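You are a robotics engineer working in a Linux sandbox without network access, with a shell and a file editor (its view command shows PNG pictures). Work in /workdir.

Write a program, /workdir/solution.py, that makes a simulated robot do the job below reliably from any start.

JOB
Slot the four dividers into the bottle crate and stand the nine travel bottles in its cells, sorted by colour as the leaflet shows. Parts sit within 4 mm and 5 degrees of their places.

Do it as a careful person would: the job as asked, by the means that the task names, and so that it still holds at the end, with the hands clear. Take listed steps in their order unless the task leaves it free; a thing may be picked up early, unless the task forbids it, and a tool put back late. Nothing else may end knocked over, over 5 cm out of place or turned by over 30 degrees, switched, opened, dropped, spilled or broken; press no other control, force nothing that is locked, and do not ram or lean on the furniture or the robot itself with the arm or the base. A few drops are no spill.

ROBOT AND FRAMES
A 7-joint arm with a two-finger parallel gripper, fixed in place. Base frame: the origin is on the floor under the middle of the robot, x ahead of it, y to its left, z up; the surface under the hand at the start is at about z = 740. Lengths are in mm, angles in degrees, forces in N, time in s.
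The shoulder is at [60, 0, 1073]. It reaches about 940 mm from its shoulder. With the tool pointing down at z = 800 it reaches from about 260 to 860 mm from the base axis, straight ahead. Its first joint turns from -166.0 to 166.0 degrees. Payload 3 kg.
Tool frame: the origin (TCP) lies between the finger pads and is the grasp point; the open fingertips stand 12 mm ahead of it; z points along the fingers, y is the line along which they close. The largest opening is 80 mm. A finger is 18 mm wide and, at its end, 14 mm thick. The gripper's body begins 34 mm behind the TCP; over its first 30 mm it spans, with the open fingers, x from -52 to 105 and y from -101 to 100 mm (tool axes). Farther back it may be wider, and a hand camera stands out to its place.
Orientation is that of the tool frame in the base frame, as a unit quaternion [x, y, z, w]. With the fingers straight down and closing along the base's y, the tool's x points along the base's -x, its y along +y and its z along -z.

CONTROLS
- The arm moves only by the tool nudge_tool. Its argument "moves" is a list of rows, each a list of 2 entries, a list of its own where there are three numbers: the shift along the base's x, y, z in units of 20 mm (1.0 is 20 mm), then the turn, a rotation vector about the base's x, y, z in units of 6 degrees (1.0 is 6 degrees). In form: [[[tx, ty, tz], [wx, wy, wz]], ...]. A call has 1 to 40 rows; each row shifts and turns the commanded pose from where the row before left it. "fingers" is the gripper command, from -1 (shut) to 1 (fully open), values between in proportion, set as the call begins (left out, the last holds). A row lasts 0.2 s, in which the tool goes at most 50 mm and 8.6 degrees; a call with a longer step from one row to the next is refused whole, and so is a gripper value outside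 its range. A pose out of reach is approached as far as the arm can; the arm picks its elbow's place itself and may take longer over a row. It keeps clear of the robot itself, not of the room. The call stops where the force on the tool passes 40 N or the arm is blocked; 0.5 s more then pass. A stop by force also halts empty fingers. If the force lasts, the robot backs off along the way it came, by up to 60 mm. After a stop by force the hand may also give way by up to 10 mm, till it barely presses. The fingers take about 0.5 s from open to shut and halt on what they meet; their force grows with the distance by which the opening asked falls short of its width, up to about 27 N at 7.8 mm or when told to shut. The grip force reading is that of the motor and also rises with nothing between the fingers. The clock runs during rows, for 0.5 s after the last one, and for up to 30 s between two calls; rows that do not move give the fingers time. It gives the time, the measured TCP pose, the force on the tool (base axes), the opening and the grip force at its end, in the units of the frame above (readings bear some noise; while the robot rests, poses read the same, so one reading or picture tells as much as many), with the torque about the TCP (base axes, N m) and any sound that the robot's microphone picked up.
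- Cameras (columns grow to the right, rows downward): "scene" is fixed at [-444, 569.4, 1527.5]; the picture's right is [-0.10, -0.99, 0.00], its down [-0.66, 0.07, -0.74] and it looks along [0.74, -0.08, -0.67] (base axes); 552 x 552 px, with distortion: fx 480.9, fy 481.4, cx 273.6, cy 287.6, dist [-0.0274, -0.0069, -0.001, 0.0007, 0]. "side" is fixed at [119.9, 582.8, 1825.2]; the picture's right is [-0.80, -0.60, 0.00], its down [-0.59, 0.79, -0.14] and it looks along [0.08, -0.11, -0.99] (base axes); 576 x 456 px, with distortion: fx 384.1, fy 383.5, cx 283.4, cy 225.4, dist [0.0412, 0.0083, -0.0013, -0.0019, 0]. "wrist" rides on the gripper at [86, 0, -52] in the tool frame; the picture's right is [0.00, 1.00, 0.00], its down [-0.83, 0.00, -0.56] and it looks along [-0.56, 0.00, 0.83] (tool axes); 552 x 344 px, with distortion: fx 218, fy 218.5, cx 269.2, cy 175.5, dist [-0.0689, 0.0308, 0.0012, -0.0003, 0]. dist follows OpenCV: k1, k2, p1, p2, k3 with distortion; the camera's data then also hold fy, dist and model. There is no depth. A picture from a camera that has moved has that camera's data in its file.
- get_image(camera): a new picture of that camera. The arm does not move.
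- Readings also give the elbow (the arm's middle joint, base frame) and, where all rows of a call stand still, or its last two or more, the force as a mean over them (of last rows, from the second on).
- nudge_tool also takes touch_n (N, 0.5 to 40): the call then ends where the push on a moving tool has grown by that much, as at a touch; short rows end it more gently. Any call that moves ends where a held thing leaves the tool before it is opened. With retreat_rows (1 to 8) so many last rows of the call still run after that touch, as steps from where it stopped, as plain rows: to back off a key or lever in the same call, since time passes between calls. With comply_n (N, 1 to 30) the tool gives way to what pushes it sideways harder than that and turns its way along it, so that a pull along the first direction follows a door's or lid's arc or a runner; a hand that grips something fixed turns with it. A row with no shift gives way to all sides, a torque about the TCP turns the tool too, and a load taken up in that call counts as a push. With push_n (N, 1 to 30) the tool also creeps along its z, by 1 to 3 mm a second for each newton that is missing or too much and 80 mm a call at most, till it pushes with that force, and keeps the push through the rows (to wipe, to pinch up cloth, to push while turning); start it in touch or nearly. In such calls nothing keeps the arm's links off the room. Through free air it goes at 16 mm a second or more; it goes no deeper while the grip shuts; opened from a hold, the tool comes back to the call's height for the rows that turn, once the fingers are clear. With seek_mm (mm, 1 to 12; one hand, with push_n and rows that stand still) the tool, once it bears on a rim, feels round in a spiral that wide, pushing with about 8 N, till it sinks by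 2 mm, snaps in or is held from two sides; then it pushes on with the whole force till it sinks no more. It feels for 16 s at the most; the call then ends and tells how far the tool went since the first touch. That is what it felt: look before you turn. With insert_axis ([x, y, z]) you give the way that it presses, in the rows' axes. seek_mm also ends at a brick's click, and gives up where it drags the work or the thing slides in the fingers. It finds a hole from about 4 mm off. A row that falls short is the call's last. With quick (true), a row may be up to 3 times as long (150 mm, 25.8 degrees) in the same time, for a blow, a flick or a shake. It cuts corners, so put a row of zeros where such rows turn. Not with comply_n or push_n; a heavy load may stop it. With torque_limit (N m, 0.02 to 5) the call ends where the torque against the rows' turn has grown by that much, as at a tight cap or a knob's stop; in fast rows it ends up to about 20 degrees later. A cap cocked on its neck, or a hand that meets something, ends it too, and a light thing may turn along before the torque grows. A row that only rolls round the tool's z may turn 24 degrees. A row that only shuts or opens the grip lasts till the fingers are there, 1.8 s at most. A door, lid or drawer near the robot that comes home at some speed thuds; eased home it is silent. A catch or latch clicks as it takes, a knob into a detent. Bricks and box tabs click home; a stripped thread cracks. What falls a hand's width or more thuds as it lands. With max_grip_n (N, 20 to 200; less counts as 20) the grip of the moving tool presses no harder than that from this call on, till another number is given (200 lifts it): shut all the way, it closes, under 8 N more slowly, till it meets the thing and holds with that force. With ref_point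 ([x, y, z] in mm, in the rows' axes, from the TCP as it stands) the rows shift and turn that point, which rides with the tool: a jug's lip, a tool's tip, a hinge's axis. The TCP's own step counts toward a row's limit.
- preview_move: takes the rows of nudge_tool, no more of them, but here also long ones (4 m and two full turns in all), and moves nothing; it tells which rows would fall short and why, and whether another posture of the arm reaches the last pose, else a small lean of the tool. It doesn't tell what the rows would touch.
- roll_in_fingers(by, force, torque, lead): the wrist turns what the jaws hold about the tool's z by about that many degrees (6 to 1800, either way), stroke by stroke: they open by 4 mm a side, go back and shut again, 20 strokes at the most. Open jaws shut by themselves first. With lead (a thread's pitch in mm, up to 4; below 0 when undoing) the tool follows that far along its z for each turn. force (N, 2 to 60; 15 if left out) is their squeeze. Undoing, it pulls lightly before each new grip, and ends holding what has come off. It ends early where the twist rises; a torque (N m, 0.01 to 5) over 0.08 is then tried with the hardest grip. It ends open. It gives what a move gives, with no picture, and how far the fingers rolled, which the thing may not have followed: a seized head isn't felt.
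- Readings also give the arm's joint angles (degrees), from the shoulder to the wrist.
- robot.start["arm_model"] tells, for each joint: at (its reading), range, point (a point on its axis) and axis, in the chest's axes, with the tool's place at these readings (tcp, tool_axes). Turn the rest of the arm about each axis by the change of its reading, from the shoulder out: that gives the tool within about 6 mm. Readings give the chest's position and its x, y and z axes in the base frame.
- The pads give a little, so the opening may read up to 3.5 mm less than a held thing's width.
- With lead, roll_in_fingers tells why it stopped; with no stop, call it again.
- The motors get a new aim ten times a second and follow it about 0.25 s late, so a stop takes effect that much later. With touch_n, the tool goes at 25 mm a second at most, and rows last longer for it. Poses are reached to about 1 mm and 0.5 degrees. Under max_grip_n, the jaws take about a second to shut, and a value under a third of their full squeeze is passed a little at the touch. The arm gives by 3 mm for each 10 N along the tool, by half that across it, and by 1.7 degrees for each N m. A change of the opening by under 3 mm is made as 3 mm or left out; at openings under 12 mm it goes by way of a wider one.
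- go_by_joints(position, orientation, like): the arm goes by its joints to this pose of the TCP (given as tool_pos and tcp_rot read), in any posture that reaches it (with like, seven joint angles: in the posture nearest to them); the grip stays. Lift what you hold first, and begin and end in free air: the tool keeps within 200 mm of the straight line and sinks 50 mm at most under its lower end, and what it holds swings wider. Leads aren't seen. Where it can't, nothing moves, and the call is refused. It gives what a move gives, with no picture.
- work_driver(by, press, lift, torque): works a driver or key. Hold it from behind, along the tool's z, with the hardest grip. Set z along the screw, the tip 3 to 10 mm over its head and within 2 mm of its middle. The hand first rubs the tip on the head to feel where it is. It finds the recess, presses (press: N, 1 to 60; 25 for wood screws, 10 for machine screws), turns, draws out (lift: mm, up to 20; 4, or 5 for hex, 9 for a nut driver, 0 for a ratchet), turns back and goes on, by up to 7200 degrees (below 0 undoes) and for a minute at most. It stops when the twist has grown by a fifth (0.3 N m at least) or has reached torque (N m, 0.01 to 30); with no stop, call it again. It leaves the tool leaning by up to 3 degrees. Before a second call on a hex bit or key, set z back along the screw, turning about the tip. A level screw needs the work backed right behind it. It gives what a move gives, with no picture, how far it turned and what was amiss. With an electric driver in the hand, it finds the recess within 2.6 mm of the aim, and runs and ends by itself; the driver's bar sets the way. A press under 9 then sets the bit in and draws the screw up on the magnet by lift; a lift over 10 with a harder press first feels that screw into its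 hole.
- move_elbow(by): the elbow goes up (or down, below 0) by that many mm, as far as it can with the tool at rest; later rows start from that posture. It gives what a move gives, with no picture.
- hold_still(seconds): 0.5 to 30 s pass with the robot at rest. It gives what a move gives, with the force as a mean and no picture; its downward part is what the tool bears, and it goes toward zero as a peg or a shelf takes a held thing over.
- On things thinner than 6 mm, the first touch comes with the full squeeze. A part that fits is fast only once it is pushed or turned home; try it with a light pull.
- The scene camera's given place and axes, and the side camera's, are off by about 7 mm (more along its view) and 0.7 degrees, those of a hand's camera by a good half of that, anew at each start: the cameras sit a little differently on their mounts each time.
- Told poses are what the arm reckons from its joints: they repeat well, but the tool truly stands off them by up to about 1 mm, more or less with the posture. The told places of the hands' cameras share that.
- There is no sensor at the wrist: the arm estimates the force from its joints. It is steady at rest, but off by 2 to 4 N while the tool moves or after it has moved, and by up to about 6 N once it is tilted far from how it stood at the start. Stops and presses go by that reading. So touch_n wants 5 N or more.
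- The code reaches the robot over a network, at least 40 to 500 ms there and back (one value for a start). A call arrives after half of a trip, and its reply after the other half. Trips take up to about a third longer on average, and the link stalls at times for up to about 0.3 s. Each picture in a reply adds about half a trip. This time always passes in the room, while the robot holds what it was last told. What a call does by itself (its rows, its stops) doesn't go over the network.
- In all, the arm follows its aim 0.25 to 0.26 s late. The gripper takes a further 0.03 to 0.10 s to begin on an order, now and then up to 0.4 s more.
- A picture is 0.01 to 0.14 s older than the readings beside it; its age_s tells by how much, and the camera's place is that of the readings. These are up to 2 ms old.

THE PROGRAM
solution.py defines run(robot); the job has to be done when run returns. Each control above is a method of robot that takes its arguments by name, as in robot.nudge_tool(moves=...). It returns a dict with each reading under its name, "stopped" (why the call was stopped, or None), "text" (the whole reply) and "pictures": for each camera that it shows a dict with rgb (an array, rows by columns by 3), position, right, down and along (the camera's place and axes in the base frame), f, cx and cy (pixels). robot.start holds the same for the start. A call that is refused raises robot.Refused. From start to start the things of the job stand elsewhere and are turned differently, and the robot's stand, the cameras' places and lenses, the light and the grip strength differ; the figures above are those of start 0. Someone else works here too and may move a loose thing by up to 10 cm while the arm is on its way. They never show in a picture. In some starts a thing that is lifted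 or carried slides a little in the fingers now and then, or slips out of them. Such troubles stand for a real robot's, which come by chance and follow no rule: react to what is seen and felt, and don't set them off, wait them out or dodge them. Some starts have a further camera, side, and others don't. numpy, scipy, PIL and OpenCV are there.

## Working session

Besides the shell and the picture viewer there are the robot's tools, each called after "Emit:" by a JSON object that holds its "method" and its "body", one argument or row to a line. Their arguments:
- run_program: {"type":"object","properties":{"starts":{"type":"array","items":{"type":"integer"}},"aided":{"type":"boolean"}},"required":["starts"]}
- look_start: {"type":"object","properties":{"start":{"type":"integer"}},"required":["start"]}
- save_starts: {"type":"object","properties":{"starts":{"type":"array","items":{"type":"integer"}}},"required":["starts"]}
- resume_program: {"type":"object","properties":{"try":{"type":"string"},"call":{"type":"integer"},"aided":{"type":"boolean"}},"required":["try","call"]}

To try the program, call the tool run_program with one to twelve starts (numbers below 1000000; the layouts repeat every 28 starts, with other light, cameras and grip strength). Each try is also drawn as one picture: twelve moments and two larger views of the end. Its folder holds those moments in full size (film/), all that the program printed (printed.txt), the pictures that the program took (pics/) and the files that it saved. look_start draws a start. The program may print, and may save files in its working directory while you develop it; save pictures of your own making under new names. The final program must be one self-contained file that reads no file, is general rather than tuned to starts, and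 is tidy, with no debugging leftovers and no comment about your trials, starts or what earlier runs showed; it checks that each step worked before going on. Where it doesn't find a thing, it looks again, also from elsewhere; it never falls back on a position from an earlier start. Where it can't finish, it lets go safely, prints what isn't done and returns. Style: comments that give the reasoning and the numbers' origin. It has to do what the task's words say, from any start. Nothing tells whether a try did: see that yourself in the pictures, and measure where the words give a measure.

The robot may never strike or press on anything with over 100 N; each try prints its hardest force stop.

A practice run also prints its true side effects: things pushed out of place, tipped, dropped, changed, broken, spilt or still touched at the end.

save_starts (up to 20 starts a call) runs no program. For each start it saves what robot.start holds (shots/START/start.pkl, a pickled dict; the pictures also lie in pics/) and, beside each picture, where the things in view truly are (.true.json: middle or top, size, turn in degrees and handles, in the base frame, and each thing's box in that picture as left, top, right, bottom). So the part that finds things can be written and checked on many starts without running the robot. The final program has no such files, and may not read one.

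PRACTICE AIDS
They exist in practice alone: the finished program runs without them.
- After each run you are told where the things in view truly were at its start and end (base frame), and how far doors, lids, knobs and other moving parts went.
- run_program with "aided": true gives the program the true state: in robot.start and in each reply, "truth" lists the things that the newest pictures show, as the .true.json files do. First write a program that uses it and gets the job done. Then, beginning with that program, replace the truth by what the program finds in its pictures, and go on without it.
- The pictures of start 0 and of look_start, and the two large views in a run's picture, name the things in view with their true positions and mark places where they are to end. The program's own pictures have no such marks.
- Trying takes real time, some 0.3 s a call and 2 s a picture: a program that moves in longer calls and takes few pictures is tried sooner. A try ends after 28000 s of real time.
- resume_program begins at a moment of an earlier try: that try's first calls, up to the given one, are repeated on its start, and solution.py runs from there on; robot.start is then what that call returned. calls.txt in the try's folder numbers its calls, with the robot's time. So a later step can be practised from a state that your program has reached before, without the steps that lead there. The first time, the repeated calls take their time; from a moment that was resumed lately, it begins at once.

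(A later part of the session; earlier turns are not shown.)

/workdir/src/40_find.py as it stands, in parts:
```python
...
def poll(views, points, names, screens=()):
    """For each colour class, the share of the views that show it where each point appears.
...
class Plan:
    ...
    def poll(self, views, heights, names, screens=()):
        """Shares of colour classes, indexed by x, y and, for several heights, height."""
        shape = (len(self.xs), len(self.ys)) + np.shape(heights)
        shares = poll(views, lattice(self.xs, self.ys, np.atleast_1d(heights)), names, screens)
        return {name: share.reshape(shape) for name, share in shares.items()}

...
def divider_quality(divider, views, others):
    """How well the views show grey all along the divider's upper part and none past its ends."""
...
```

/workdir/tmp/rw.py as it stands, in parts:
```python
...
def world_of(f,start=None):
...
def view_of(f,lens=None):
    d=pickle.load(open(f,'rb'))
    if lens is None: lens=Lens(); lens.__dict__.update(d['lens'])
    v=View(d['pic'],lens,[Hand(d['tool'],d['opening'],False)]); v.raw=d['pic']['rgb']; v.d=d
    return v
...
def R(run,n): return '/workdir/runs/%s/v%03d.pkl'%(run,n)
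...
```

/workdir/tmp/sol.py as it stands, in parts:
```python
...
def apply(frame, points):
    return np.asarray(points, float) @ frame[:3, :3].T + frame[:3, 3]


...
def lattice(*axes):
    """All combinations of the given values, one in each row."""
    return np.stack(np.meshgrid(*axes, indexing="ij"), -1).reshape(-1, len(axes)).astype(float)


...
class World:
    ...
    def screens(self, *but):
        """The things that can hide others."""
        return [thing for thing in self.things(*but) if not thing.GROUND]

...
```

```bash
cd /workdir && cat src/30_view.py; cat tmp/rw.py; cat tmp/show.py; cat tmp/pv.py; grep -n "" runs/028_start423/trace.txt | sed -n 1,80p | cut -c1-220
```

```text
# ---------------------------------------------------------------------------- pictures

CLASSES = COLOURS + ("table", "board", "wood", "tan", "neutral")


def ramp(values, zero, one):
    return np.clip((values - zero) / (one - zero), 0, 1)


class View:
    """A picture of the wrist camera, with its colour classes; `riders` are the hand and what it holds."""

    def __init__(self, picture, lens, riders):
        self.told = pose(picture["position"], np.c_[picture["right"], picture["down"], picture["along"]])
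        self.lens, self.riders = lens, riders
        self.focal = np.array([picture["f"], picture.get("fy", picture["f"])])
        self.middle = np.array([picture["cx"], picture["cy"]])
        self.distortion = np.asarray(picture.get("dist", np.zeros(5)), float)
        rgb = picture["rgb"].astype(np.float32)
        self.size = np.array(rgb.shape[1::-1])
        self.rgb = cv2.GaussianBlur(rgb, (0, 0), 0.7)
        self.classes = self.classify(np.log(cv2.GaussianBlur(rgb, (0, 0), 1.0) + 4))
        self.masked = None

    def classify(self, logs):
        """For each colour class a map from 0 to 1.

        Ratios of red and blue to green hardly change in a shadow. They are taken relative to
        the green table top, which cancels the colour cast. The bounds lie midway between
        the clusters that the things form in that plane.
        """
        red, blue = logs[..., 0] - logs[..., 1], logs[..., 2] - logs[..., 1]
        greenish = (red < -0.04) & (red > -0.3) & (blue < 0) & (blue > -0.33) & (logs[..., 1] > 4.3)
        if self.lens.table_colour:
            reference = self.lens.table_colour
        elif greenish.any():
            reference = tuple(np.median(plane[greenish]) for plane in (red, blue))
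        else:
            reference = (-0.15, -0.15)
        if greenish.mean() > 0.1:
            self.lens.table_colour = reference
        red, blue = red - reference[0], blue - reference[1]
        bright = ramp(logs[..., 0] - np.percentile(logs[..., 1], 75), -0.55, -0.35)   # unlike the crate's inside
        lit = ramp(logs.max(-1), 3.0, 3.5)
        warm = ramp(red, 0.31, 0.38) * ramp(blue + 0.25 * red, 0.08, -0.02)
        pale = ramp(red, 0.06, 0.12) * ramp(red, 0.38, 0.31)
        tint = red - blue
        return {"table": ramp(red, -0.14, -0.08) * ramp(red, 0.12, 0.06) * ramp(blue, 0.14, 0.08) * lit,
                "teal": ramp(red, -0.10, -0.20) * lit,
                "pink": ramp(red, 0.36, 0.48) * ramp(blue + 0.25 * red, 0.02, 0.12) * lit,
                "orange": warm * ramp(tint, 0.75, 0.95) * bright,
                "wood": warm,
                "tan": warm,
                "board": pale * ramp(tint, 0.27, 0.35) * ramp(blue + 1.5 * red, 0.03, 0.13) * lit,
                "neutral": pale * ramp(tint, 0.35, 0.27) * lit,
                "light": logs[..., 1] / np.log(256)}

    @property
    def frame(self):
        return self.told @ self.lens.correction

    @property
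    def eye(self):
        return self.frame[:3, 3]

    def project(self, points):
        """Pixels for points of the base frame, and whether each lies in the picture."""
        seen = apply(inverse(self.frame), points)
        flat = seen[..., :2] / np.maximum(seen[..., 2:], 1e-3)
        limit = 1.3 * np.linalg.norm(self.size / 2 / self.focal)
        ahead = np.linalg.norm(flat, axis=-1) < limit
        x, y = np.moveaxis(np.clip(flat, -limit, limit), -1, 0)
        k1, k2, p1, p2, k3 = self.distortion
        r2 = x * x + y * y
        radial = 1 + r2 * (k1 + r2 * (k2 + r2 * k3))
        bent = np.stack([x * radial + 2 * p1 * x * y + p2 * (r2 + 2 * x * x),
                         y * radial + p1 * (r2 + 2 * y * y) + 2 * p2 * x * y], -1)
        pixels = bent * self.focal + self.middle
        return pixels, ahead & np.all((pixels > 2) & (pixels < self.size - 3), axis=-1)

    def sees(self, points, things=(), margin=1.5):
        """Pixels for the points, and whether each is in the picture with nothing before it."""
        pixels, visible = self.project(points)
        eye = self.eye
        for thing in things:
            visible[visible] = ~thing.hides(eye, points[visible], margin)
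        for rider in self.riders:
            visible[visible] = ~rider.hides(eye, points[visible], 2.0)
        return pixels, visible

    def covered_by(self, thing, parts):
        """The pixels that some convex parts of a thing cover."""
        mask = np.zeros(self.size[::-1], np.uint8)
        for part in parts:
            pixels, _ = self.project(apply(thing.frame, skin_of((part,))))
            cv2.fillConvexPoly(mask, cv2.convexHull(pixels.round().astype(np.int32)), 1)
        return mask

    def set_apart(self, crate):
        """Leave as tan only the warm colours that the crate does not account for."""
        covered = cv2.dilate(self.covered_by(crate, [Crate.OUTSIDE]), np.ones((7, 7)))
        self.classes["tan"] = self.classes["wood"] * (1 - covered)

    def keep_to_table(self, table, leaflet, known):
        """Leave as grey only the neutral colours that are seen against the table, not the leaflet or the floor.

        Where known dividers account for them they count half, which speaks neither for nor against another one.
        """
        pixels = lattice(*(np.arange(1.5, length, 4) for length in self.size))
        flat = cv2.undistortPoints((pixels[:, None] - self.middle) / self.focal, np.eye(3), self.distortion)[:, 0]
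        rays = np.c_[flat, np.ones(len(flat))] @ self.frame[:3, :3].T
        ground = self.eye + rays * (table.height - self.eye[2]) / np.minimum(rays[:, 2:], -1e-3)
        bare = (table.inset(ground) > 0) & ~(leaflet.hides(self.eye, ground, 10) if leaflet else np.False_)
        bare = bare.reshape(len(np.arange(1.5, self.size[0], 4)), -1).T.astype(np.float32)
        self.classes["grey"] = self.classes["neutral"] * cv2.resize(bare, self.size)
        for divider in known:
            covered = cv2.dilate(self.covered_by(divider, divider.parts), np.ones((3, 3))) > 0
            self.classes["grey"][covered] = np.minimum(self.classes["grey"][covered], 0.4)

    def read(self, points, names):
        """Colour classes where distant points appear, and whether they do appear, clear of the hand."""
        if self.masked is None:
            covered = sum(self.covered_by(rider, rider.parts) for rider in self.riders)
            self.masked = cv2.dilate(covered, np.ones((13, 13))) > 0
        pixels, inside = self.project(points)
        column, row = np.moveaxis(np.clip(pixels + 0.5, 0, self.size - 1).astype(int), -1, 0)
        return np.array([self.classes[name][row, column] for name in names]), inside & ~self.masked[row, column]

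    def find_edges(self, pixels, normals, reach, colour):
        """How far along its normal each edge lies from its pixel, and how clear it is (0 to 1).

        `colour`, if given, is the class expected behind the edge and not in front of it.
        """
        offsets = np.arange(-reach - 2, reach + 2.1, 0.5)
        line = (pixels[:, None] + offsets[:, None] * normals[:, None]).astype(np.float32)
        sideways = (normals[:, None, ::-1] * [1.2, -1.2]).astype(np.float32)
        profile = sum(cv2.remap(self.rgb, line + k * sideways, None, cv2.INTER_CUBIC, borderMode=cv2.BORDER_REPLICATE)
                      for k in (-1, 0, 1)) / 3
        slope = np.linalg.norm(np.gradient(profile, 0.5, axis=1), axis=-1)
        clarity = slope / (profile.mean(-1) + 30)
        clarity = (clarity / (clarity + 0.06))[:, 4:-4]
        if colour:
            share = cv2.remap(self.classes[colour], line, None, cv2.INTER_LINEAR)
            clarity *= 0.35 + 0.65 * share[:, :-8] * (1 - share[:, 8:])
        before, here, after = slope[:, 3:-5], slope[:, 4:-4], slope[:, 5:-3]
        clarity *= (here >= before) & (here > after) & (here > 2.5)
        best = np.argmax(clarity * np.exp(-0.5 * (offsets[4:-4] / reach) ** 2), axis=1)
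        pick = np.arange(len(best)), best
        vertex = 0.25 * (before - after)[pick] / np.minimum((before - 2 * here + after)[pick], -1e-6)
        return offsets[4:-4][best] + np.clip(vertex, -0.25, 0.25), clarity[pick]


class Lens:
    """What is learnt about the wrist camera: its true place on its mount, and its colour cast."""

    def __init__(self):
        self.correction = np.eye(4)
        self.table_colour = None


"""rebuild a world from a saved view"""
from dev import *
START=pickle.load(open('/workdir/shots/12/start.pkl','rb')) if glob.glob('/workdir/shots/12/start.pkl') else None
def world_of(f,start=None):
    d=pickle.load(open(f,'rb')); w=World(); w.lens.__dict__.update(d['lens'])
    for c,k,fr in d['things']:
        if c=='Crate': w.crate=Crate(fr)
        elif c=='Leaflet': w.leaflet=Leaflet(fr)
        elif c=='Board': w.boards.append(Board(fr))
        elif c=='Rack': w.racks.append(Rack(Divider(fr@shift(z=70),'short')))
        else: w.loose.append((Bottle if c=='Bottle' else Divider)(fr,k))
    for p in list(w.loose):
        for pl in PLACES:
            if pl[0]==p.kind and w.crate and w.sits_in(p,pl): w.loose.remove(p); w.placed[pl]=p; break
    w.table=d.get('table') and Table(d['table'][0])
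    if w.table: w.table.height=d['table'][1]
    return w,d
def view_of(f,lens=None):
    d=pickle.load(open(f,'rb'))
    if lens is None: lens=Lens(); lens.__dict__.update(d['lens'])
    v=View(d['pic'],lens,[Hand(d['tool'],d['opening'],False)]); v.raw=d['pic']['rgb']; v.d=d
    return v
def mk(c,k,fr): return {'Crate':Crate,'Leaflet':Leaflet,'Board':Board}[c](fr) if k is None else (Bottle if c=='Bottle' else Divider)(fr,k)
def truth_part(d,kind,near):
    T=[t for t in d['truth'] if kind in t['name']]
    return min(T,key=lambda t:np.linalg.norm(np.array(t['centre'])-near))
def R(run,n): return '/workdir/runs/%s/v%03d.pkl'%(run,n)
def crop(v,im,p,half=(110,110),scale=2):
    c=(v.project(np.array([p],float))[0][0]*scale).astype(int); h=np.array(half)*scale
    c=np.clip(c,h,np.array(im.shape[1::-1])-h); return im[c[1]-h[1]:c[1]+h[1],c[0]-h[0]:c[0]+h[0]]
"""show.py RUN:view[:kind] ... : crops round the fallen divider in the nearest views before that one"""
from rw import *
rows=[]
for arg in sys.argv[1:]:
    run,n,*k=arg.split(':'); n=int(n); w,d=world_of(R(run,n))
    p=max([p for p in w.loose if (p.kind==k[0] if k else isinstance(p,Divider))],key=lambda p:tilt_of(p.frame)); c=p.skin.mean(0)
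    V=[view_of(R(run,i),w.lens) for i in range(n-12,n)]
    T=[t for v in V for t in v.d['truth'] if p.kind in t['name']]; print(arg,c,'x',p.frame[:3,0],'z',p.frame[:3,2],T and min(T,key=lambda t:np.linalg.norm(c-t['centre'])))
    vs=sorted([v for v in V if v.sees(c[None],w.screens(p))[1][0]],key=lambda v:np.linalg.norm(v.eye-c))[:5:2]
    row=[crop(v,draw(v,[p]),c,(75,65)) for v in vs]; row+=[row[0]*0]*(3-len(row)); rows.append(np.hstack(row))
cv2.imwrite('a.png',np.vstack(rows))
"""pv.py RUN call call ... : montage of wrist pictures"""
import sys,cv2,numpy as np
ims=[]
for c in sys.argv[2:]:
    im=cv2.imread('/workdir/runs/%s/pics/%03d_wrist.png'%(sys.argv[1],int(c))); cv2.putText(im,c,(5,20),0,.7,(0,255,255),2); ims.append(im)
ims+=[ims[0]*0]*(len(ims)%2)
cv2.imwrite('/workdir/tmp/a.png',np.vstack([np.hstack(ims[i:i+2]) for i in range(0,len(ims),2)]))
1:   0    0 c0 survey from v0
2:  61   59 c45 surveyed to v17 {} [17. 39. 61. 83.] table 740.2 boards 2 True [('pink', 91), ('orange', 45)]
3:  65   59 c45 MOVE ('long', 1) orange [375. 451. 797.] tilt 44 grip [ 0.  0. 44.] w 52 open 70 lean 29/15 -> None [520. 620. 808.] tilt 0 d1
4:  70   82 c49    fit v17 0.85 d [-0.4 -0.  -0.   0.  -0.1 -0.1] orange@[375.6 451.2 797.3] tilt44.5 err[-0.5 -0.6  1. ] yaw0.0 ttilt44
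5:  70   82 c49    fit v17 0.87 d [ 0.  -0.  -0.   0.  -0.   0.1] orange@[375.5 451.2 797.2] tilt44.5 err[-0.5 -0.7  1. ] yaw0.1 ttilt44
6:  73   91 c52    fit v18 0.92 d [ 0.5  0.3 -0.2  0.1  0.1  0.2] orange@[375.5 450.6 797.4] tilt44.6 err[-0.  -0.3  0.8] yaw0.3 ttilt44
7:  73   91 c52    fit v18 0.97 d [ 0.1 -0.1 -0.1  0.   0.   0. ] orange@[375.4 450.5 797.2] tilt44.6 err[ 0.  -0.4  0.7] yaw0.3 ttilt44
8:  75   97 c55    grip 48.6 [ 0.8 -1.   2.3]
9:  76   99 c56    shortcut 15
10:  85  119 c69    fit v21 0.95 d [ 2.   0.1 -0.9  0.3 -0.1  0.1] orange@[519.6 621.9 805.8] tilt0.3 err[ 1.   0.2 -0.2] yaw0.5 ttilt0
11:  86  119 c69 MOVE ('long', 1) pink [279. 412. 755.] tilt 90 grip [ 0.  6. 61.] w 52 open 61 lean 45/45 -> None [420. 720. 808.] tilt 0 d1
12:  88  124 c72    fit v22 0.95 d [-0.8 -0.   0.8  0.   0.6 -0. ] pink@[278.5 413.  754.9] tilt90.9 err[-1.6 -0.   1.2] yaw0.1 ttilt90
13:  88  124 c72    fit v22 0.95 d [-0.  -0.1 -0.1  0.   0.   0. ] pink@[278.5 412.9 754.9] tilt91.0 err[-1.7 -0.1  1.1] yaw0.1 ttilt90
14:  91  137 c75    fit v23 0.89 d [ 1.   0.1 -0.3 -0.2 -0.5 -0. ] pink@[278.4 411.9 755.1] tilt90.7 err[-0.6  0.1  0.9] yaw-0.5 ttilt90
15:  91  137 c75    fit v23 0.92 d [-0.   0.1  0.1 -0.1 -0.  -0. ] pink@[278.3 411.9 755.2] tilt90.5 err[-0.6  0.2  1. ] yaw-0.5 ttilt90
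16:  92  143 c78    grip 47.7 [1.4 0.7 2.8]
17:  93  145 c79    shortcut None
18: 103  168 c89    fit v26 0.92 d [ 1.9 -1.2 -0.7  0.3 -0.2 -0.8] pink@[420.6 722.2 806. ] tilt0.4 err[ 1.6  1.  -0. ] yaw0.7 ttilt0
19: 103  168 c89 MOVE ('long', 1) long [149. 783. 818.] tilt 0 grip [-15.   0. -22.] w 3 open 21 lean 0/0 -> ('long', 1) [335. 578. 820.] tilt 0 d0
20: 105  173 c92    fit v27 0.80 d [ 0.7 -0.1  0.  -1.2 -0.  -0. ] long@[149.1 783.6 783.2] tilt1.2 err[ 2.8 -0.1  0.2] yaw-0.0 ttilt0
21: 105  173 c92    fit v27 0.78 d [ 0.   0.   0.  -0.1 -0.  -0. ] long@[149.1 783.7 783.2] tilt1.4 err[ 2.8 -0.1  0.2] yaw-0.0 ttilt0
22: 108  184 c95    fit v28 0.96 d [-0.6  0.2  0.1 -0.8  0.  -0. ] long@[148.8 782.9 783.3] tilt0.8 err[2.2 0.4 0.3] yaw-0.0 ttilt0
23: 108  184 c95    fit v28 0.97 d [-0.5  0.   0.   0.7  0.   0. ] long@[148.6 782.2 783.3] tilt0.1 err[1.7 0.9 0.3] yaw-0.0 ttilt0
24: 110  190 c98    grip 2.7 [0.3 0.4 0.4]
25: 114  196 c102    held v29 0.97/1 d [ 0.3  0.1 -0.  -0.  -0.   0.1] long@[ 335.7  577.2 1047.2] tilt0.1 err[1.8 0.1 0.2] yaw0.1 ttilt0
26: 114  196 c102    fit v29 1.00 d [ 0.1  0.1  0.  -0.  -0.   0. ] crate@[320.8 563.6 767.2] tilt0.0 err[-2.   0.3  0.2] yaw0.0 ttilt0
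27: 114  196 c102    fit v29 1.00 d [ 0.1  0.1  0.  -0.  -0.   0. ] crate@[320.8 563.6 767.2] tilt0.0 err[-2.   0.3  0.2] yaw0.0 ttilt0
28: 121  207 c106    held v30 0.97/1 d [ 0.4 -0.4 -0.1 -0.   0.  -0.1] long@[335.2 577.7 834.6] tilt0.0 err[ 1.   0.1 -0.4] yaw0.1 ttilt0
29: 121  207 c106    fit v30 1.00 d [ 0.2 -0.3  0.  -0.   0.   0. ] crate@[320.7 563.2 767.2] tilt0.0 err[-1.8 -0.1  0.2] yaw0.0 ttilt0
30: 121  207 c106    fit v30 1.00 d [ 0.2 -0.3  0.  -0.   0.   0. ] crate@[320.7 563.2 767.2] tilt0.0 err[-1.8 -0.1  0.2] yaw0.0 ttilt0
31: 123  208 c108    held v31 1.00/1 d [-0.   0.1  0.  -0.  -0.   0.1] long@[335.  577.3 835.1] tilt0.1 err[ 1.6 -0.2  0.1] yaw0.1 ttilt0
32: 123  208 c108    fit v31 1.00 d [-0. -0.  0. -0.  0. -0.] crate@[320.7 563.2 767.2] tilt0.0 err[-1.8 -0.1  0.2] yaw0.0 ttilt0
33: 123  208 c108    fit v31 1.00 d [-0. -0.  0. -0.  0. -0.] crate@[320.7 563.2 767.2] tilt0.0 err[-1.8 -0.1  0.2] yaw0.0 ttilt0
34: 125  212 c110    held v32 1.00/1 d [ 0.1  0.2  0.1  0.   0.  -0.1] long@[334.5 577.2 785.3] tilt0.1 err[1.2 0.9 0.3] yaw0.1 ttilt0
35: 125  212 c110    fit v32 0.91 d [ 0.1 -0.3 -0.   0.   0.  -0. ] crate@[320.6 563.  767.2] tilt0.0 err[-1.7 -0.3  0.2] yaw0.0 ttilt0
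36: 125  212 c110    fit v32 0.90 d [ 0.1 -0.3 -0.   0.   0.  -0. ] crate@[320.5 563.  767.2] tilt0.0 err[-1.7 -0.3  0.2] yaw0.0 ttilt0
37: 131  224 c119    fit v35 0.89 d [0.3 0.3 0.8 0.1 0.1 0. ] long@[334.4 577.7 785. ] tilt0.2 err[1.6 0.6 1. ] yaw0.0 ttilt0
38: 131  224 c119    fit v35 0.98 d [-0.1 -0.2 -0.5  0.   0.  -0. ] long@[334.7 577.7 784.5] tilt0.2 err[1.4 0.4 0.5] yaw0.0 ttilt0
39: 131  224 c119 PRINT Looking again: the long divider has not stayed where it was put.
40: 131  224 c119 survey from v36
41: 147  253 c145 surveyed to v48 {} [17. 39. 61. 83.] table 740.2 boards 2 True []
42: 147  253 c145 MOVE ('long', -1) long [192. 842. 818.] tilt 0 grip [-40.   0. -22.] w 3 open 21 lean 9/10 -> ('long', -1) [307. 549. 820.] tilt 0 d0
43: 150  263 c149    fit v48 0.83 d [ 3.  -0.3  0.  -1.  -0.  -0.1] long@[192.1 845.  783.2] tilt1.0 err[ 4.1 -0.6  0.2] yaw-0.1 ttilt0
44: 150  263 c149    fit v48 0.82 d [ 0.1  0.   0.  -0.1 -0.   0. ] long@[192.2 845.1 783.2] tilt1.1 err[ 4.1 -0.7  0.2] yaw-0.1 ttilt0
45: 154  274 c152    fit v49 0.90 d [-3.   0.4  0.1 -0.8 -0.  -0.1] long@[192.7 842.  783.2] tilt0.8 err[ 1.1 -0.1  0.2] yaw-0.3 ttilt0
46: 154  274 c152    fit v49 0.94 d [-0.1 -0.   0.   0.1 -0.   0. ] long@[192.7 841.9 783.3] tilt0.7 err[ 0.9 -0.1  0.2] yaw-0.2 ttilt0
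47: 156  279 c155    grip 2.7 [ 1.3 -0.7  0.9]
48: 163  286 c159    held v50 0.96/1 d [-0.4  0.1  0.2  0.  -0.   0. ] long@[ 306.7  549.4 1047.2] tilt0.2 err[1.2 0.6 0.2] yaw-0.0 ttilt0
49: 163  286 c159    fit v50 0.99 d [-0.2 -0.2 -0.   0.  -0.  -0.1] crate@[320.5 563.7 767.2] tilt0.0 err[-2.3  0.1  0.2] yaw-0.0 ttilt0
50: 163  286 c159    fit v50 0.99 d [-0.2 -0.2 -0.   0.  -0.  -0.1] crate@[320.5 563.7 767.2] tilt0.0 err[-2.3  0.1  0.2] yaw-0.0 ttilt0
51: 171  297 c163    held v51 0.99/1 d [ 0.4 -0.  -0.2 -0.   0.   0. ] long@[306.5 548.9 835.5] tilt0.3 err[1.7 0.5 0.5] yaw-0.1 ttilt0
52: 171  297 c163    fit v51 1.00 d [ 0.3 -0.4  0.   0.   0.   0. ] crate@[320.4 563.2 767.2] tilt0.0 err[-1.9 -0.3  0.2] yaw-0.0 ttilt0
53: 171  297 c163    fit v51 1.00 d [ 0.3 -0.4  0.   0.   0.   0. ] crate@[320.4 563.2 767.2] tilt0.0 err[-1.9 -0.3  0.2] yaw-0.0 ttilt0
54: 173  300 c165    held v52 1.00/1 d [-0.1 -0.  -0.  -0.  -0.   0. ] long@[306.1 549.7 784.6] tilt0.4 err[1.1 0.1 0.6] yaw-0.1 ttilt0
55: 173  300 c165    fit v52 0.89 d [ 0.3 -0.1 -0.   0.   0.   0.2] crate@[320.6 563.  767.2] tilt0.0 err[-1.7 -0.3  0.2] yaw0.2 ttilt0
56: 174  300 c165    fit v52 0.89 d [ 0.3 -0.1 -0.   0.   0.   0.2] crate@[320.6 563.  767.2] tilt0.0 err[-1.7 -0.3  0.2] yaw0.2 ttilt0
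57: 179  313 c174    fit v55 0.93 d [ 0.1  0.   0.6 -0.1  0.2 -0.1] long@[306.4 549.5 784.8] tilt0.2 err[0.8 0.1 0.8] yaw-0.1 ttilt0
58: 179  313 c174    fit v55 1.00 d [-0.  0. -0.  0.  0.  0.] long@[306.3 549.5 784.7] tilt0.2 err[0.8 0.1 0.7] yaw-0.1 ttilt0
59: 179  313 c174 PRINT Looking again: the long divider has not stayed where it was put.
60: 179  313 c174 survey from v56
61: 197  340 c200 surveyed to v68 {} [17. 39. 61. 83.] table 740.2 boards 2 True []
62: 197  340 c200 MOVE ('short', 1) short [ 73. 796. 818.] tilt 0 grip [  0.   0. -22.] w 3 open 21 lean 0/0 -> ('short', 1) [342. 542. 820.] tilt 0 d0
63: 200  352 c204    fit v68 0.78 d [ 0.5 -0.4  0.  -3.8 -0.  -0. ] short@[ 75.  797.4 783.3] tilt3.8 err[ 1.4 -0.5  0.2] yaw0.1 ttilt3
64: 200  352 c204    fit v68 0.85 d [ 0.2  0.1  0.  -0.6 -0.   0. ] short@[ 75.1 797.7 783.3] tilt4.4 err[ 1.6 -0.7  0.2] yaw0.1 ttilt3
65: 204  362 c207    fit v69 0.91 d [-0.9  1.   0.2 -2.7  0.  -0.1] short@[ 73.8 796.  783.4] tilt2.7 err[0.5 1.1 0.4] yaw-0.0 ttilt3
66: 204  362 c207    fit v69 1.00 d [ 0.   0.1  0.1 -0.1  0.  -0. ] short@[ 73.8 796.  783.4] tilt2.8 err[0.5 1.1 0.5] yaw-0.0 ttilt3
67: 205  368 c210    grip 2.7 [1.1 1.5 1. ]
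68: 211  374 c214    held v70 0.99/1 d [ 0.2  1.5 -0.1 -0.   0.   0.1] short@[ 341.6  542.6 1047.1] tilt0.3 err[-0.5  1.4  0.1] yaw-0.2 ttilt0
69: 211  374 c214    fit v70 0.97 d [-0.2 -0.3 -0.   0.   0.  -0. ] crate@[320.5 563.6 767.2] tilt0.0 err[-2.2  0.1  0.2] yaw0.0 ttilt0
70: 211  374 c214    fit v70 0.97 d [-0.2 -0.3 -0.   0.   0.  -0. ] crate@[320.5 563.6 767.2] tilt0.0 err[-2.2  0.1  0.2] yaw0.0 ttilt0
71: 217  384 c218    held v71 1.00/1 d [ 0.2 -0.2 -0.1 -0.  -0.  -0.1] short@[341.9 541.  859.9] tilt0.3 err[-0.1  1.5  0.9] yaw0.0 ttilt0
72: 217  384 c218    fit v71 0.95 d [0.  0.2 0.  0.  0.  0. ] crate@[320.6 563.7 767.2] tilt0.0 err[-2.2  0.3  0.2] yaw0.1 ttilt0
73: 217  384 c218    fit v71 0.95 d [0.  0.2 0.  0.  0.  0. ] crate@[320.6 563.7 767.2] tilt0.0 err[-2.2  0.3  0.2] yaw0.1 ttilt0
74: 219  386 c220    held v72 0.99/1 d [ 0.2  0.   0.  -0.  -0.   0. ] short@[342.3 542.5 860.4] tilt0.2 err[-0.2  2.3  0.4] yaw0.0 ttilt0
75: 219  386 c220    fit v72 0.99 d [-0.1 -0.3 -0.  -0.  -0.   0. ] crate@[320.3 563.6 767.2] tilt0.0 err[-2.3 -0.   0.2] yaw0.1 ttilt0
76: 219  386 c220    fit v72 0.99 d [-0.1 -0.3 -0.  -0.  -0.   0. ] crate@[320.3 563.6 767.2] tilt0.0 err[-2.3 -0.   0.2] yaw0.1 ttilt0
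77: 222  390 c222    held v73 0.98/1 d [ 0.1  0.3 -0.  -0.   0.   0. ] short@[341.5 542.3 785. ] tilt0.6 err[-0.2  2.   0.1] yaw-0.0 ttilt1
78: 222  390 c222    fit v73 0.85 d [-0.3  0.2 -0.   0.   0.  -0. ] crate@[320.3 563.9 767.2] tilt0.0 err[-2.5  0.1  0.2] yaw0.0 ttilt0
79: 222  390 c222    fit v73 0.85 d [-0.2  0.2 -0.   0.   0.  -0. ] crate@[320.3 563.9 767.2] tilt0.0 err[-2.5  0.1  0.2] yaw0.0 ttilt0
80: 227  403 c231    fit v76 0.94 d [ 0.6  0.3  0.7 -0.1  0.2  0.1] short@[342.2 542.5 784.9] tilt0.3 err[0.5 1.6 0.9] yaw0.1 ttilt0
```

```bash
cd /workdir && grep -n "^def poll" -A22 src/40_find.py; cd tmp; cat > a30.py <<'E'
from rw import *
ims=[]
for run,n in (('028_start423',35),('028_start423',55),('028_start423',76),('028_start432',39)):
    w,d=world_of(R(run,n)); V=[view_of(R(run,i),w.lens) for i in (n-2,n-1,n)]
    print(run,n,[ (k,) for k in w.placed],[p.kind for p in w.loose if isinstance(p,Divider)])
    for pl,p in w.placed.items():
        s=w.screens(p)
        xs = np.r_[-p.half - 12, np.linspace(8 - p.half, p.half - 8, 12), p.half + 12]
        points = lattice(xs, [0], (-3, -12, -24))
        print(pl,divider_quality(p,V[-1:],s),divider_quality(p,V,s))
        print(poll(V[-1:], apply(p.frame, points), ["neutral"], s)["neutral"].reshape(len(xs), -1).T.round(2))
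    ims.append(cv2.cvtColor(V[-1].raw,cv2.COLOR_RGB2BGR))
cv2.imwrite('a.png',np.vstack([np.hstack(ims[:2]),np.hstack(ims[2:])]))
E
python3 a30.py
```

```text
3:def poll(views, points, names, screens=()):
4-    """For each colour class, the share of the views that show it where each point appears.
5-
6-    A view has no say on a point that one of the `screens` hides from it. Points that few
7-    views see come out low in all classes.
8-    """
9-    total, count = np.zeros((len(names), len(points)), np.float32), np.zeros(len(points), np.float32)
10-    for view in views:
11-        classes, visible = view.read(points, names)
12-        for screen in screens:
13-            visible[visible] = ~screen.hides(view.eye, points[visible], -0.5)
14-        total += classes * visible
15-        count += visible
16-    return dict(zip(names, total / np.maximum(count + 0.3, 1.3)))
17-
18-
19-class Plan:
20-    """A map of the table top and what is above it, on a square grid."""
21-
22-    def __init__(self, low, high, cell):
23-        self.low, self.cell = np.asarray(low, float), cell
24-        self.xs, self.ys = (np.arange(a, b, cell) for a, b in zip(low, high))
25-
028_start423 35 [(('long', 1),)] ['short', 'short', 'long']
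('long', 1) 0.26767135 0.50770676
[[0.   0.77 0.77 0.77 0.77 0.77 0.77 0.77 0.77 0.77 0.77 0.77 0.77 0.09]
 [0.   0.73 0.31 0.   0.   0.19 0.   0.26 0.55 0.67 0.31 0.69 0.77 0.  ]
 [0.   0.37 0.31 0.26 0.15 0.   0.   0.25 0.56 0.77 0.7  0.67 0.77 0.  ]]
028_start423 55 [(('long', -1),), (('long', 1),)] ['short', 'short']
('long', -1) 0.7692308 0.6581378
[[0.   0.77 0.77 0.77 0.77 0.77 0.77 0.77 0.77 0.77 0.77 0.77 0.77 0.  ]
 [0.   0.77 0.77 0.77 0.77 0.77 0.77 0.77 0.77 0.77 0.77 0.77 0.77 0.  ]
 [0.   0.77 0.77 0.77 0.77 0.77 0.77 0.77 0.77 0.77 0.77 0.77 0.77 0.  ]]
('long', 1) 0.7177916 0.8451067
[[0.   0.77 0.77 0.77 0.77 0.77 0.77 0.77 0.77 0.77 0.77 0.77 0.77 0.  ]
 [0.   0.77 0.77 0.77 0.77 0.77 0.77 0.77 0.77 0.77 0.77 0.77 0.77 0.  ]
 [0.   0.77 0.77 0.77 0.77 0.77 0.46 0.75 0.77 0.77 0.77 0.77 0.77 0.  ]]
028_start423 76 [(('short', 1),), (('long', 1),), (('long', -1),)] ['short']
('short', 1) 0.7692308 0.6217191
[[0.   0.77 0.77 0.77 0.77 0.77 0.77 0.77 0.77 0.77 0.77 0.77 0.77 0.  ]
 [0.   0.77 0.77 0.77 0.77 0.77 0.77 0.77 0.77 0.77 0.77 0.77 0.77 0.  ]
 [0.   0.77 0.77 0.77 0.77 0.77 0.77 0.77 0.77 0.77 0.77 0.77 0.77 0.  ]]
('long', 1) 0.5229713 0.5920073
[[0.   0.77 0.77 0.77 0.77 0.77 0.77 0.77 0.77 0.77 0.77 0.77 0.77 0.  ]
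 [0.23 0.77 0.77 0.77 0.77 0.77 0.77 0.77 0.77 0.77 0.77 0.77 0.77 0.  ]
 [0.28 0.77 0.77 0.77 0.77 0.77 0.77 0.77 0.   0.77 0.77 0.77 0.77 0.  ]]
('long', -1) 0.4924925 0.8317962
[[0.   0.77 0.77 0.77 0.77 0.77 0.77 0.77 0.77 0.77 0.77 0.77 0.77 0.  ]
 [0.   0.77 0.77 0.77 0.77 0.77 0.77 0.77 0.77 0.77 0.77 0.77 0.77 0.  ]
 [0.64 0.77 0.77 0.77 0.77 0.77 0.77 0.77 0.   0.77 0.77 0.77 0.77 0.  ]]
028_start432 39 [(('long', 1),)] ['long', 'short', 'short']
('long', 1) 0.0 0.7686172
[[0. 0. 0. 0. 0. 0. 0. 0. 0. 0. 0. 0. 0. 0.]
 [0. 0. 0. 0. 0. 0. 0. 0. 0. 0. 0. 0. 0. 0.]
 [0. 0. 0. 0. 0. 0. 0. 0. 0. 0. 0. 0. 0. 0.]]
```

View /workdir/tmp/a.png

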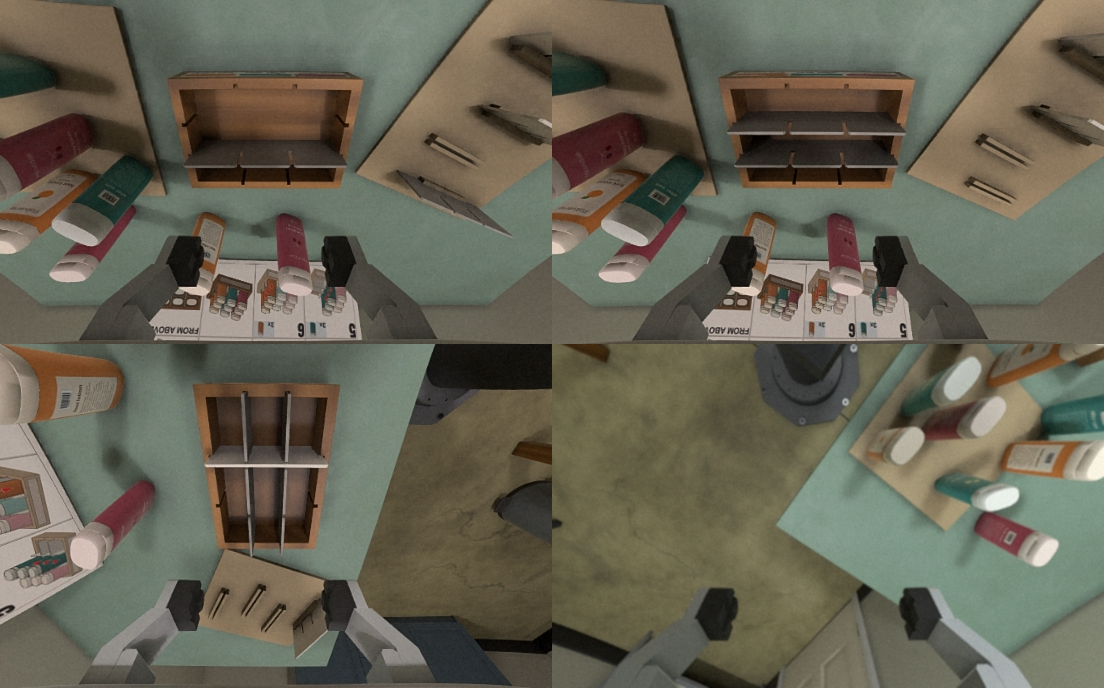

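```bash
cd /workdir && grep -B1 "has not stayed" runs/028_*/trace.txt | grep fit | cut -c1-150; grep -v "   fit" runs/028_start431/trace.txt | sed -n 10,60p | cut -c1-220
```

```text
runs/028_start423/trace.txt- 131  224 c119    fit v35 0.98 d [-0.1 -0.2 -0.5  0.   0.  -0. ] long@[334.7 577.7 784.5] tilt0.2 err[1.4 0.4 0.5] yaw0.0 
runs/028_start423/trace.txt- 179  313 c174    fit v55 1.00 d [-0.  0. -0.  0.  0.  0.] long@[306.3 549.5 784.7] tilt0.2 err[0.8 0.1 0.7] yaw-0.1 ttilt
runs/028_start423/trace.txt- 227  403 c231    fit v76 1.00 d [ 0.2 -0.1 -0.2 -0.  -0.  -0.1] short@[342.4 542.6 784.7] tilt0.3 err[0.7 1.5 0.8] yaw-0.
runs/028_start423/trace.txt- 278  497 c288    fit v97 1.00 d [ 0.4 -0.  -0.2  0.  -0.  -0. ] short@[300.4 585.9 784.2] tilt0.4 err[1.7 1.1 0.2] yaw0.2
runs/028_start431/trace.txt-  95  139 c79    fit v27 0.97 d [-0.6  0.   0.1 -0.2  0.1  0.1] long@[ 504.8 -264.5  783.8] tilt0.2 err[-0.2 -1.9 -0.3] ya
runs/028_start432/trace.txt- 102  138 c92    fit v33 0.90 d [-0.5  0.1  0.5  0.1  0.2 -0.1] long@[446.  220.4 784. ] tilt0.6 err[-0.6 -1.   0. ] yaw-0
runs/028_start432/trace.txt- 156  241 c164    fit v61 1.00 d [-0.3  0.3  0.9 -0.   0.1  0. ] long@[405.6 219.9 784. ] tilt0.3 err[-0.1 -0.6  0. ] yaw-
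runs/028_start432/trace.txt- 219  346 c236    fit v89 1.00 d [ 0.   0.2  0.1  0.   0.  -0. ] short@[426.1 189.6 784.4] tilt0.2 err[ 1.1 -0.3  0.4] yaw
runs/028_start432/trace.txt- 280  452 c310    fit v118 0.96 d [ 0.2  0.2  0.1 -0.4  0.1  0.1] short@[425.4 250.5 784.3] tilt0.3 err[ 1.4 -0.5  0.3] ya
runs/028_start441/trace.txt- 154  266 c131    fit v38 1.00 d [-0.3  0.1 -0.2  0.2  0.1  0.1] long@[371.7 471.4 784.3] tilt0.5 err[0.2 0.8 0.3] yaw-0.1
runs/028_start441/trace.txt- 211  374 c192    fit v61 0.95 d [ 0.   0.2  0.1  0.  -0.   0. ] long@[344.  443.  784.2] tilt0.4 err[0.  1.4 0.2] yaw-0.1
runs/028_start441/trace.txt- 271  483 c259    fit v87 1.00 d [ 0.   0.1  0.   0.  -0.   0. ] short@[378.9 435.9 785. ] tilt0.3 err[2.  0.7 1. ] yaw0.0
runs/028_start441/trace.txt- 326  591 c322    fit v111 0.97 d [-0.1  0.2 -0.2  0.  -0.  -0.1] short@[335.7 478.  784.2] tilt0.2 err[1.2 0.2 0.2] yaw0.
runs/028_start445/trace.txt- 156  230 c122    fit v37 0.00 d [-0.4  0.9 -1.6  0.7 -0.  -0. ] long@[335.8 505.8 783.6] tilt0.4 err[-0.7  0.5 -0.4] yaw-
runs/028_start445/trace.txt- 215  324 c183    fit v60 0.99 d [-0.2  0.3  0.4 -0.2  0.   0. ] long@[307.6 477.  783.7] tilt0.1 err[ 0.3  0.3 -0.3] yaw-
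runs/028_start445/trace.txt- 263  414 c246    fit v84 1.00 d [ 0.  0.  0.  0. -0.  0.] short@[342.8 470.3 784.7] tilt0.0 err[0.1 0.4 0.7] yaw-0.3 ttil
runs/028_start445/trace.txt- 402  669 c411    fit v145 0.96 d [ 0.5  0.8 -1.2 -0.1 -0.1 -0.1] short@[302.  511.5 783.7] tilt0.3 err[ 0.4  0.4 -0.3] ya
runs/028_start473/trace.txt- 173  282 c128    fit v39 0.95 d [-0.1  0.4 -0.5  0.1  0.1  0.1] long@[336.8 504.7 783.9] tilt0.3 err[ 1.4 -0.4 -0.1] yaw-
runs/028_start473/trace.txt- 237  404 c193    fit v64 0.97 d [ 0.1  0.1  0.5  0.   0.1 -0. ] long@[307.5 478.  783.6] tilt0.2 err[-1.1  0.4 -0.4] yaw-
runs/028_start473/trace.txt- 294  521 c256    fit v88 1.00 d [ 0.  0.  0.  0. -0.  0.] short@[342.9 469.  784.4] tilt0.2 err[-0.8 -0.6  0.4] yaw-0.4 t
runs/028_start473/trace.txt- 353  644 c323    fit v114 1.00 d [-0.   0.3 -0.4 -0.1  0.1  0.1] short@[300.2 512.7 783.6] tilt0.2 err[-0.1 -0.3 -0.4] ya
  90  126 c70    held v24 0.99/1 d [-0.4 -0.2 -0.1  0.   0.  -0. ] long@[ 504.8 -264.1  783.9] tilt0.1 err[-0.5 -2.2 -0.1] yaw-0.2 ttilt0
  95  139 c79 PRINT Looking again: the long divider has not stayed where it was put.
  95  139 c79 survey from v28
 110  169 c105 surveyed to v40 {} [-78. -56. -34. -12.] table 739.3 boards 2 True []
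 110  169 c105 MOVE ('long', -1) long [751. -48. 817.] tilt 0 grip [-15.   0. -22.] w 3 open 21 lean 0/0 -> ('long', -1) [ 476. -237.  819.] tilt 0 d0
 119  198 c115    grip 2.5 [ 0.2 -0.4 -0.5]
 124  205 c118    ! go_by_joints the held thing left the tool [] [597.7, -167.4, 1069.1] [-0.4, 0.8, -0.4] [0.08, -0.15, 0.03] 0.0
 124  205 c118 PRINT Looking again: the part slipped out of the fingers.
 124  205 c118 survey from v42
 148  234 c143 surveyed to v54 {} [-78. -56. -34. -12.] table 739.3 boards 2 True [('long', 88)]
 180  234 c143 MOVE ('long', -1) long [ 548. -160.  743.] tilt 87 grip [ -0.  14. -34.] w 0 open 0 lean 0/0 -> None [ 548. -110.  743.] tilt 87 d0
 194  291 c153    ! nudge_tool stopped in row 1: TOUCH [] [571.5, -132.2, 755.6] [-4.5, 1.3, 9.4] [0.07, -0.1, 0.07] 0.0
 195  293 c154 survey from v56
 196  295 c155    SHORT (np.float64(4.355955283070403), np.float64(2.1887515385343722e-15)) [-8.4, -3.9, -0.9, 125.7, -0.3, 58.0, -55.6] t: 295.9 | tool_pos: [572.5, -83.9, 1055.0] | tcp_rot: [-0.395, 0.919, -0.002, 0.00
 219  327 c181 surveyed to v68 {} [-78. -56. -34. -12.] table 739.3 boards 2 True [('long', 88)]
 247  327 c181 NOMOVE ('long', -1)
 247  327 c181 PRINT Looking again: no way was found to fetch a long part.
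 247  327 c181 survey from v68
 269  388 c206 surveyed to v80 {} [-78. -56. -34. -12.] table 739.3 boards 2 True [('long', 88)]
 293  388 c206 NOMOVE ('long', -1)
 293  388 c206 PRINT Looking again: no way was found to fetch a long part.
 293  388 c206 survey from v80
 315  445 c231 surveyed to v92 {} [-78. -56. -34. -12.] table 739.3 boards 2 True [('long', 88)]
 339  445 c231 NOMOVE ('long', -1)
 339  445 c231 PRINT Looking again: no way was found to fetch a long part.
 339  445 c231 survey from v92
 360  503 c256 surveyed to v104 {} [-78. -56. -34. -12.] table 739.3 boards 2 True [('long', 87)]
 384  503 c256 NOMOVE ('long', -1)
 384  503 c256 PRINT Looking again: no way was found to fetch a long part.
 384  503 c256 survey from v104
 406  561 c281 surveyed to v116 {} [-78. -56. -34. -12.] table 739.3 boards 2 True [('long', 88)]
 406  561 c281 PRINT Not in place: long divider, short divider, short divider, pink bottle, pink bottle, pink bottle, teal bottle, teal bottle, teal bottle, orange bottle, orange bottle, orange bottle.
 406  561 c281 END
```

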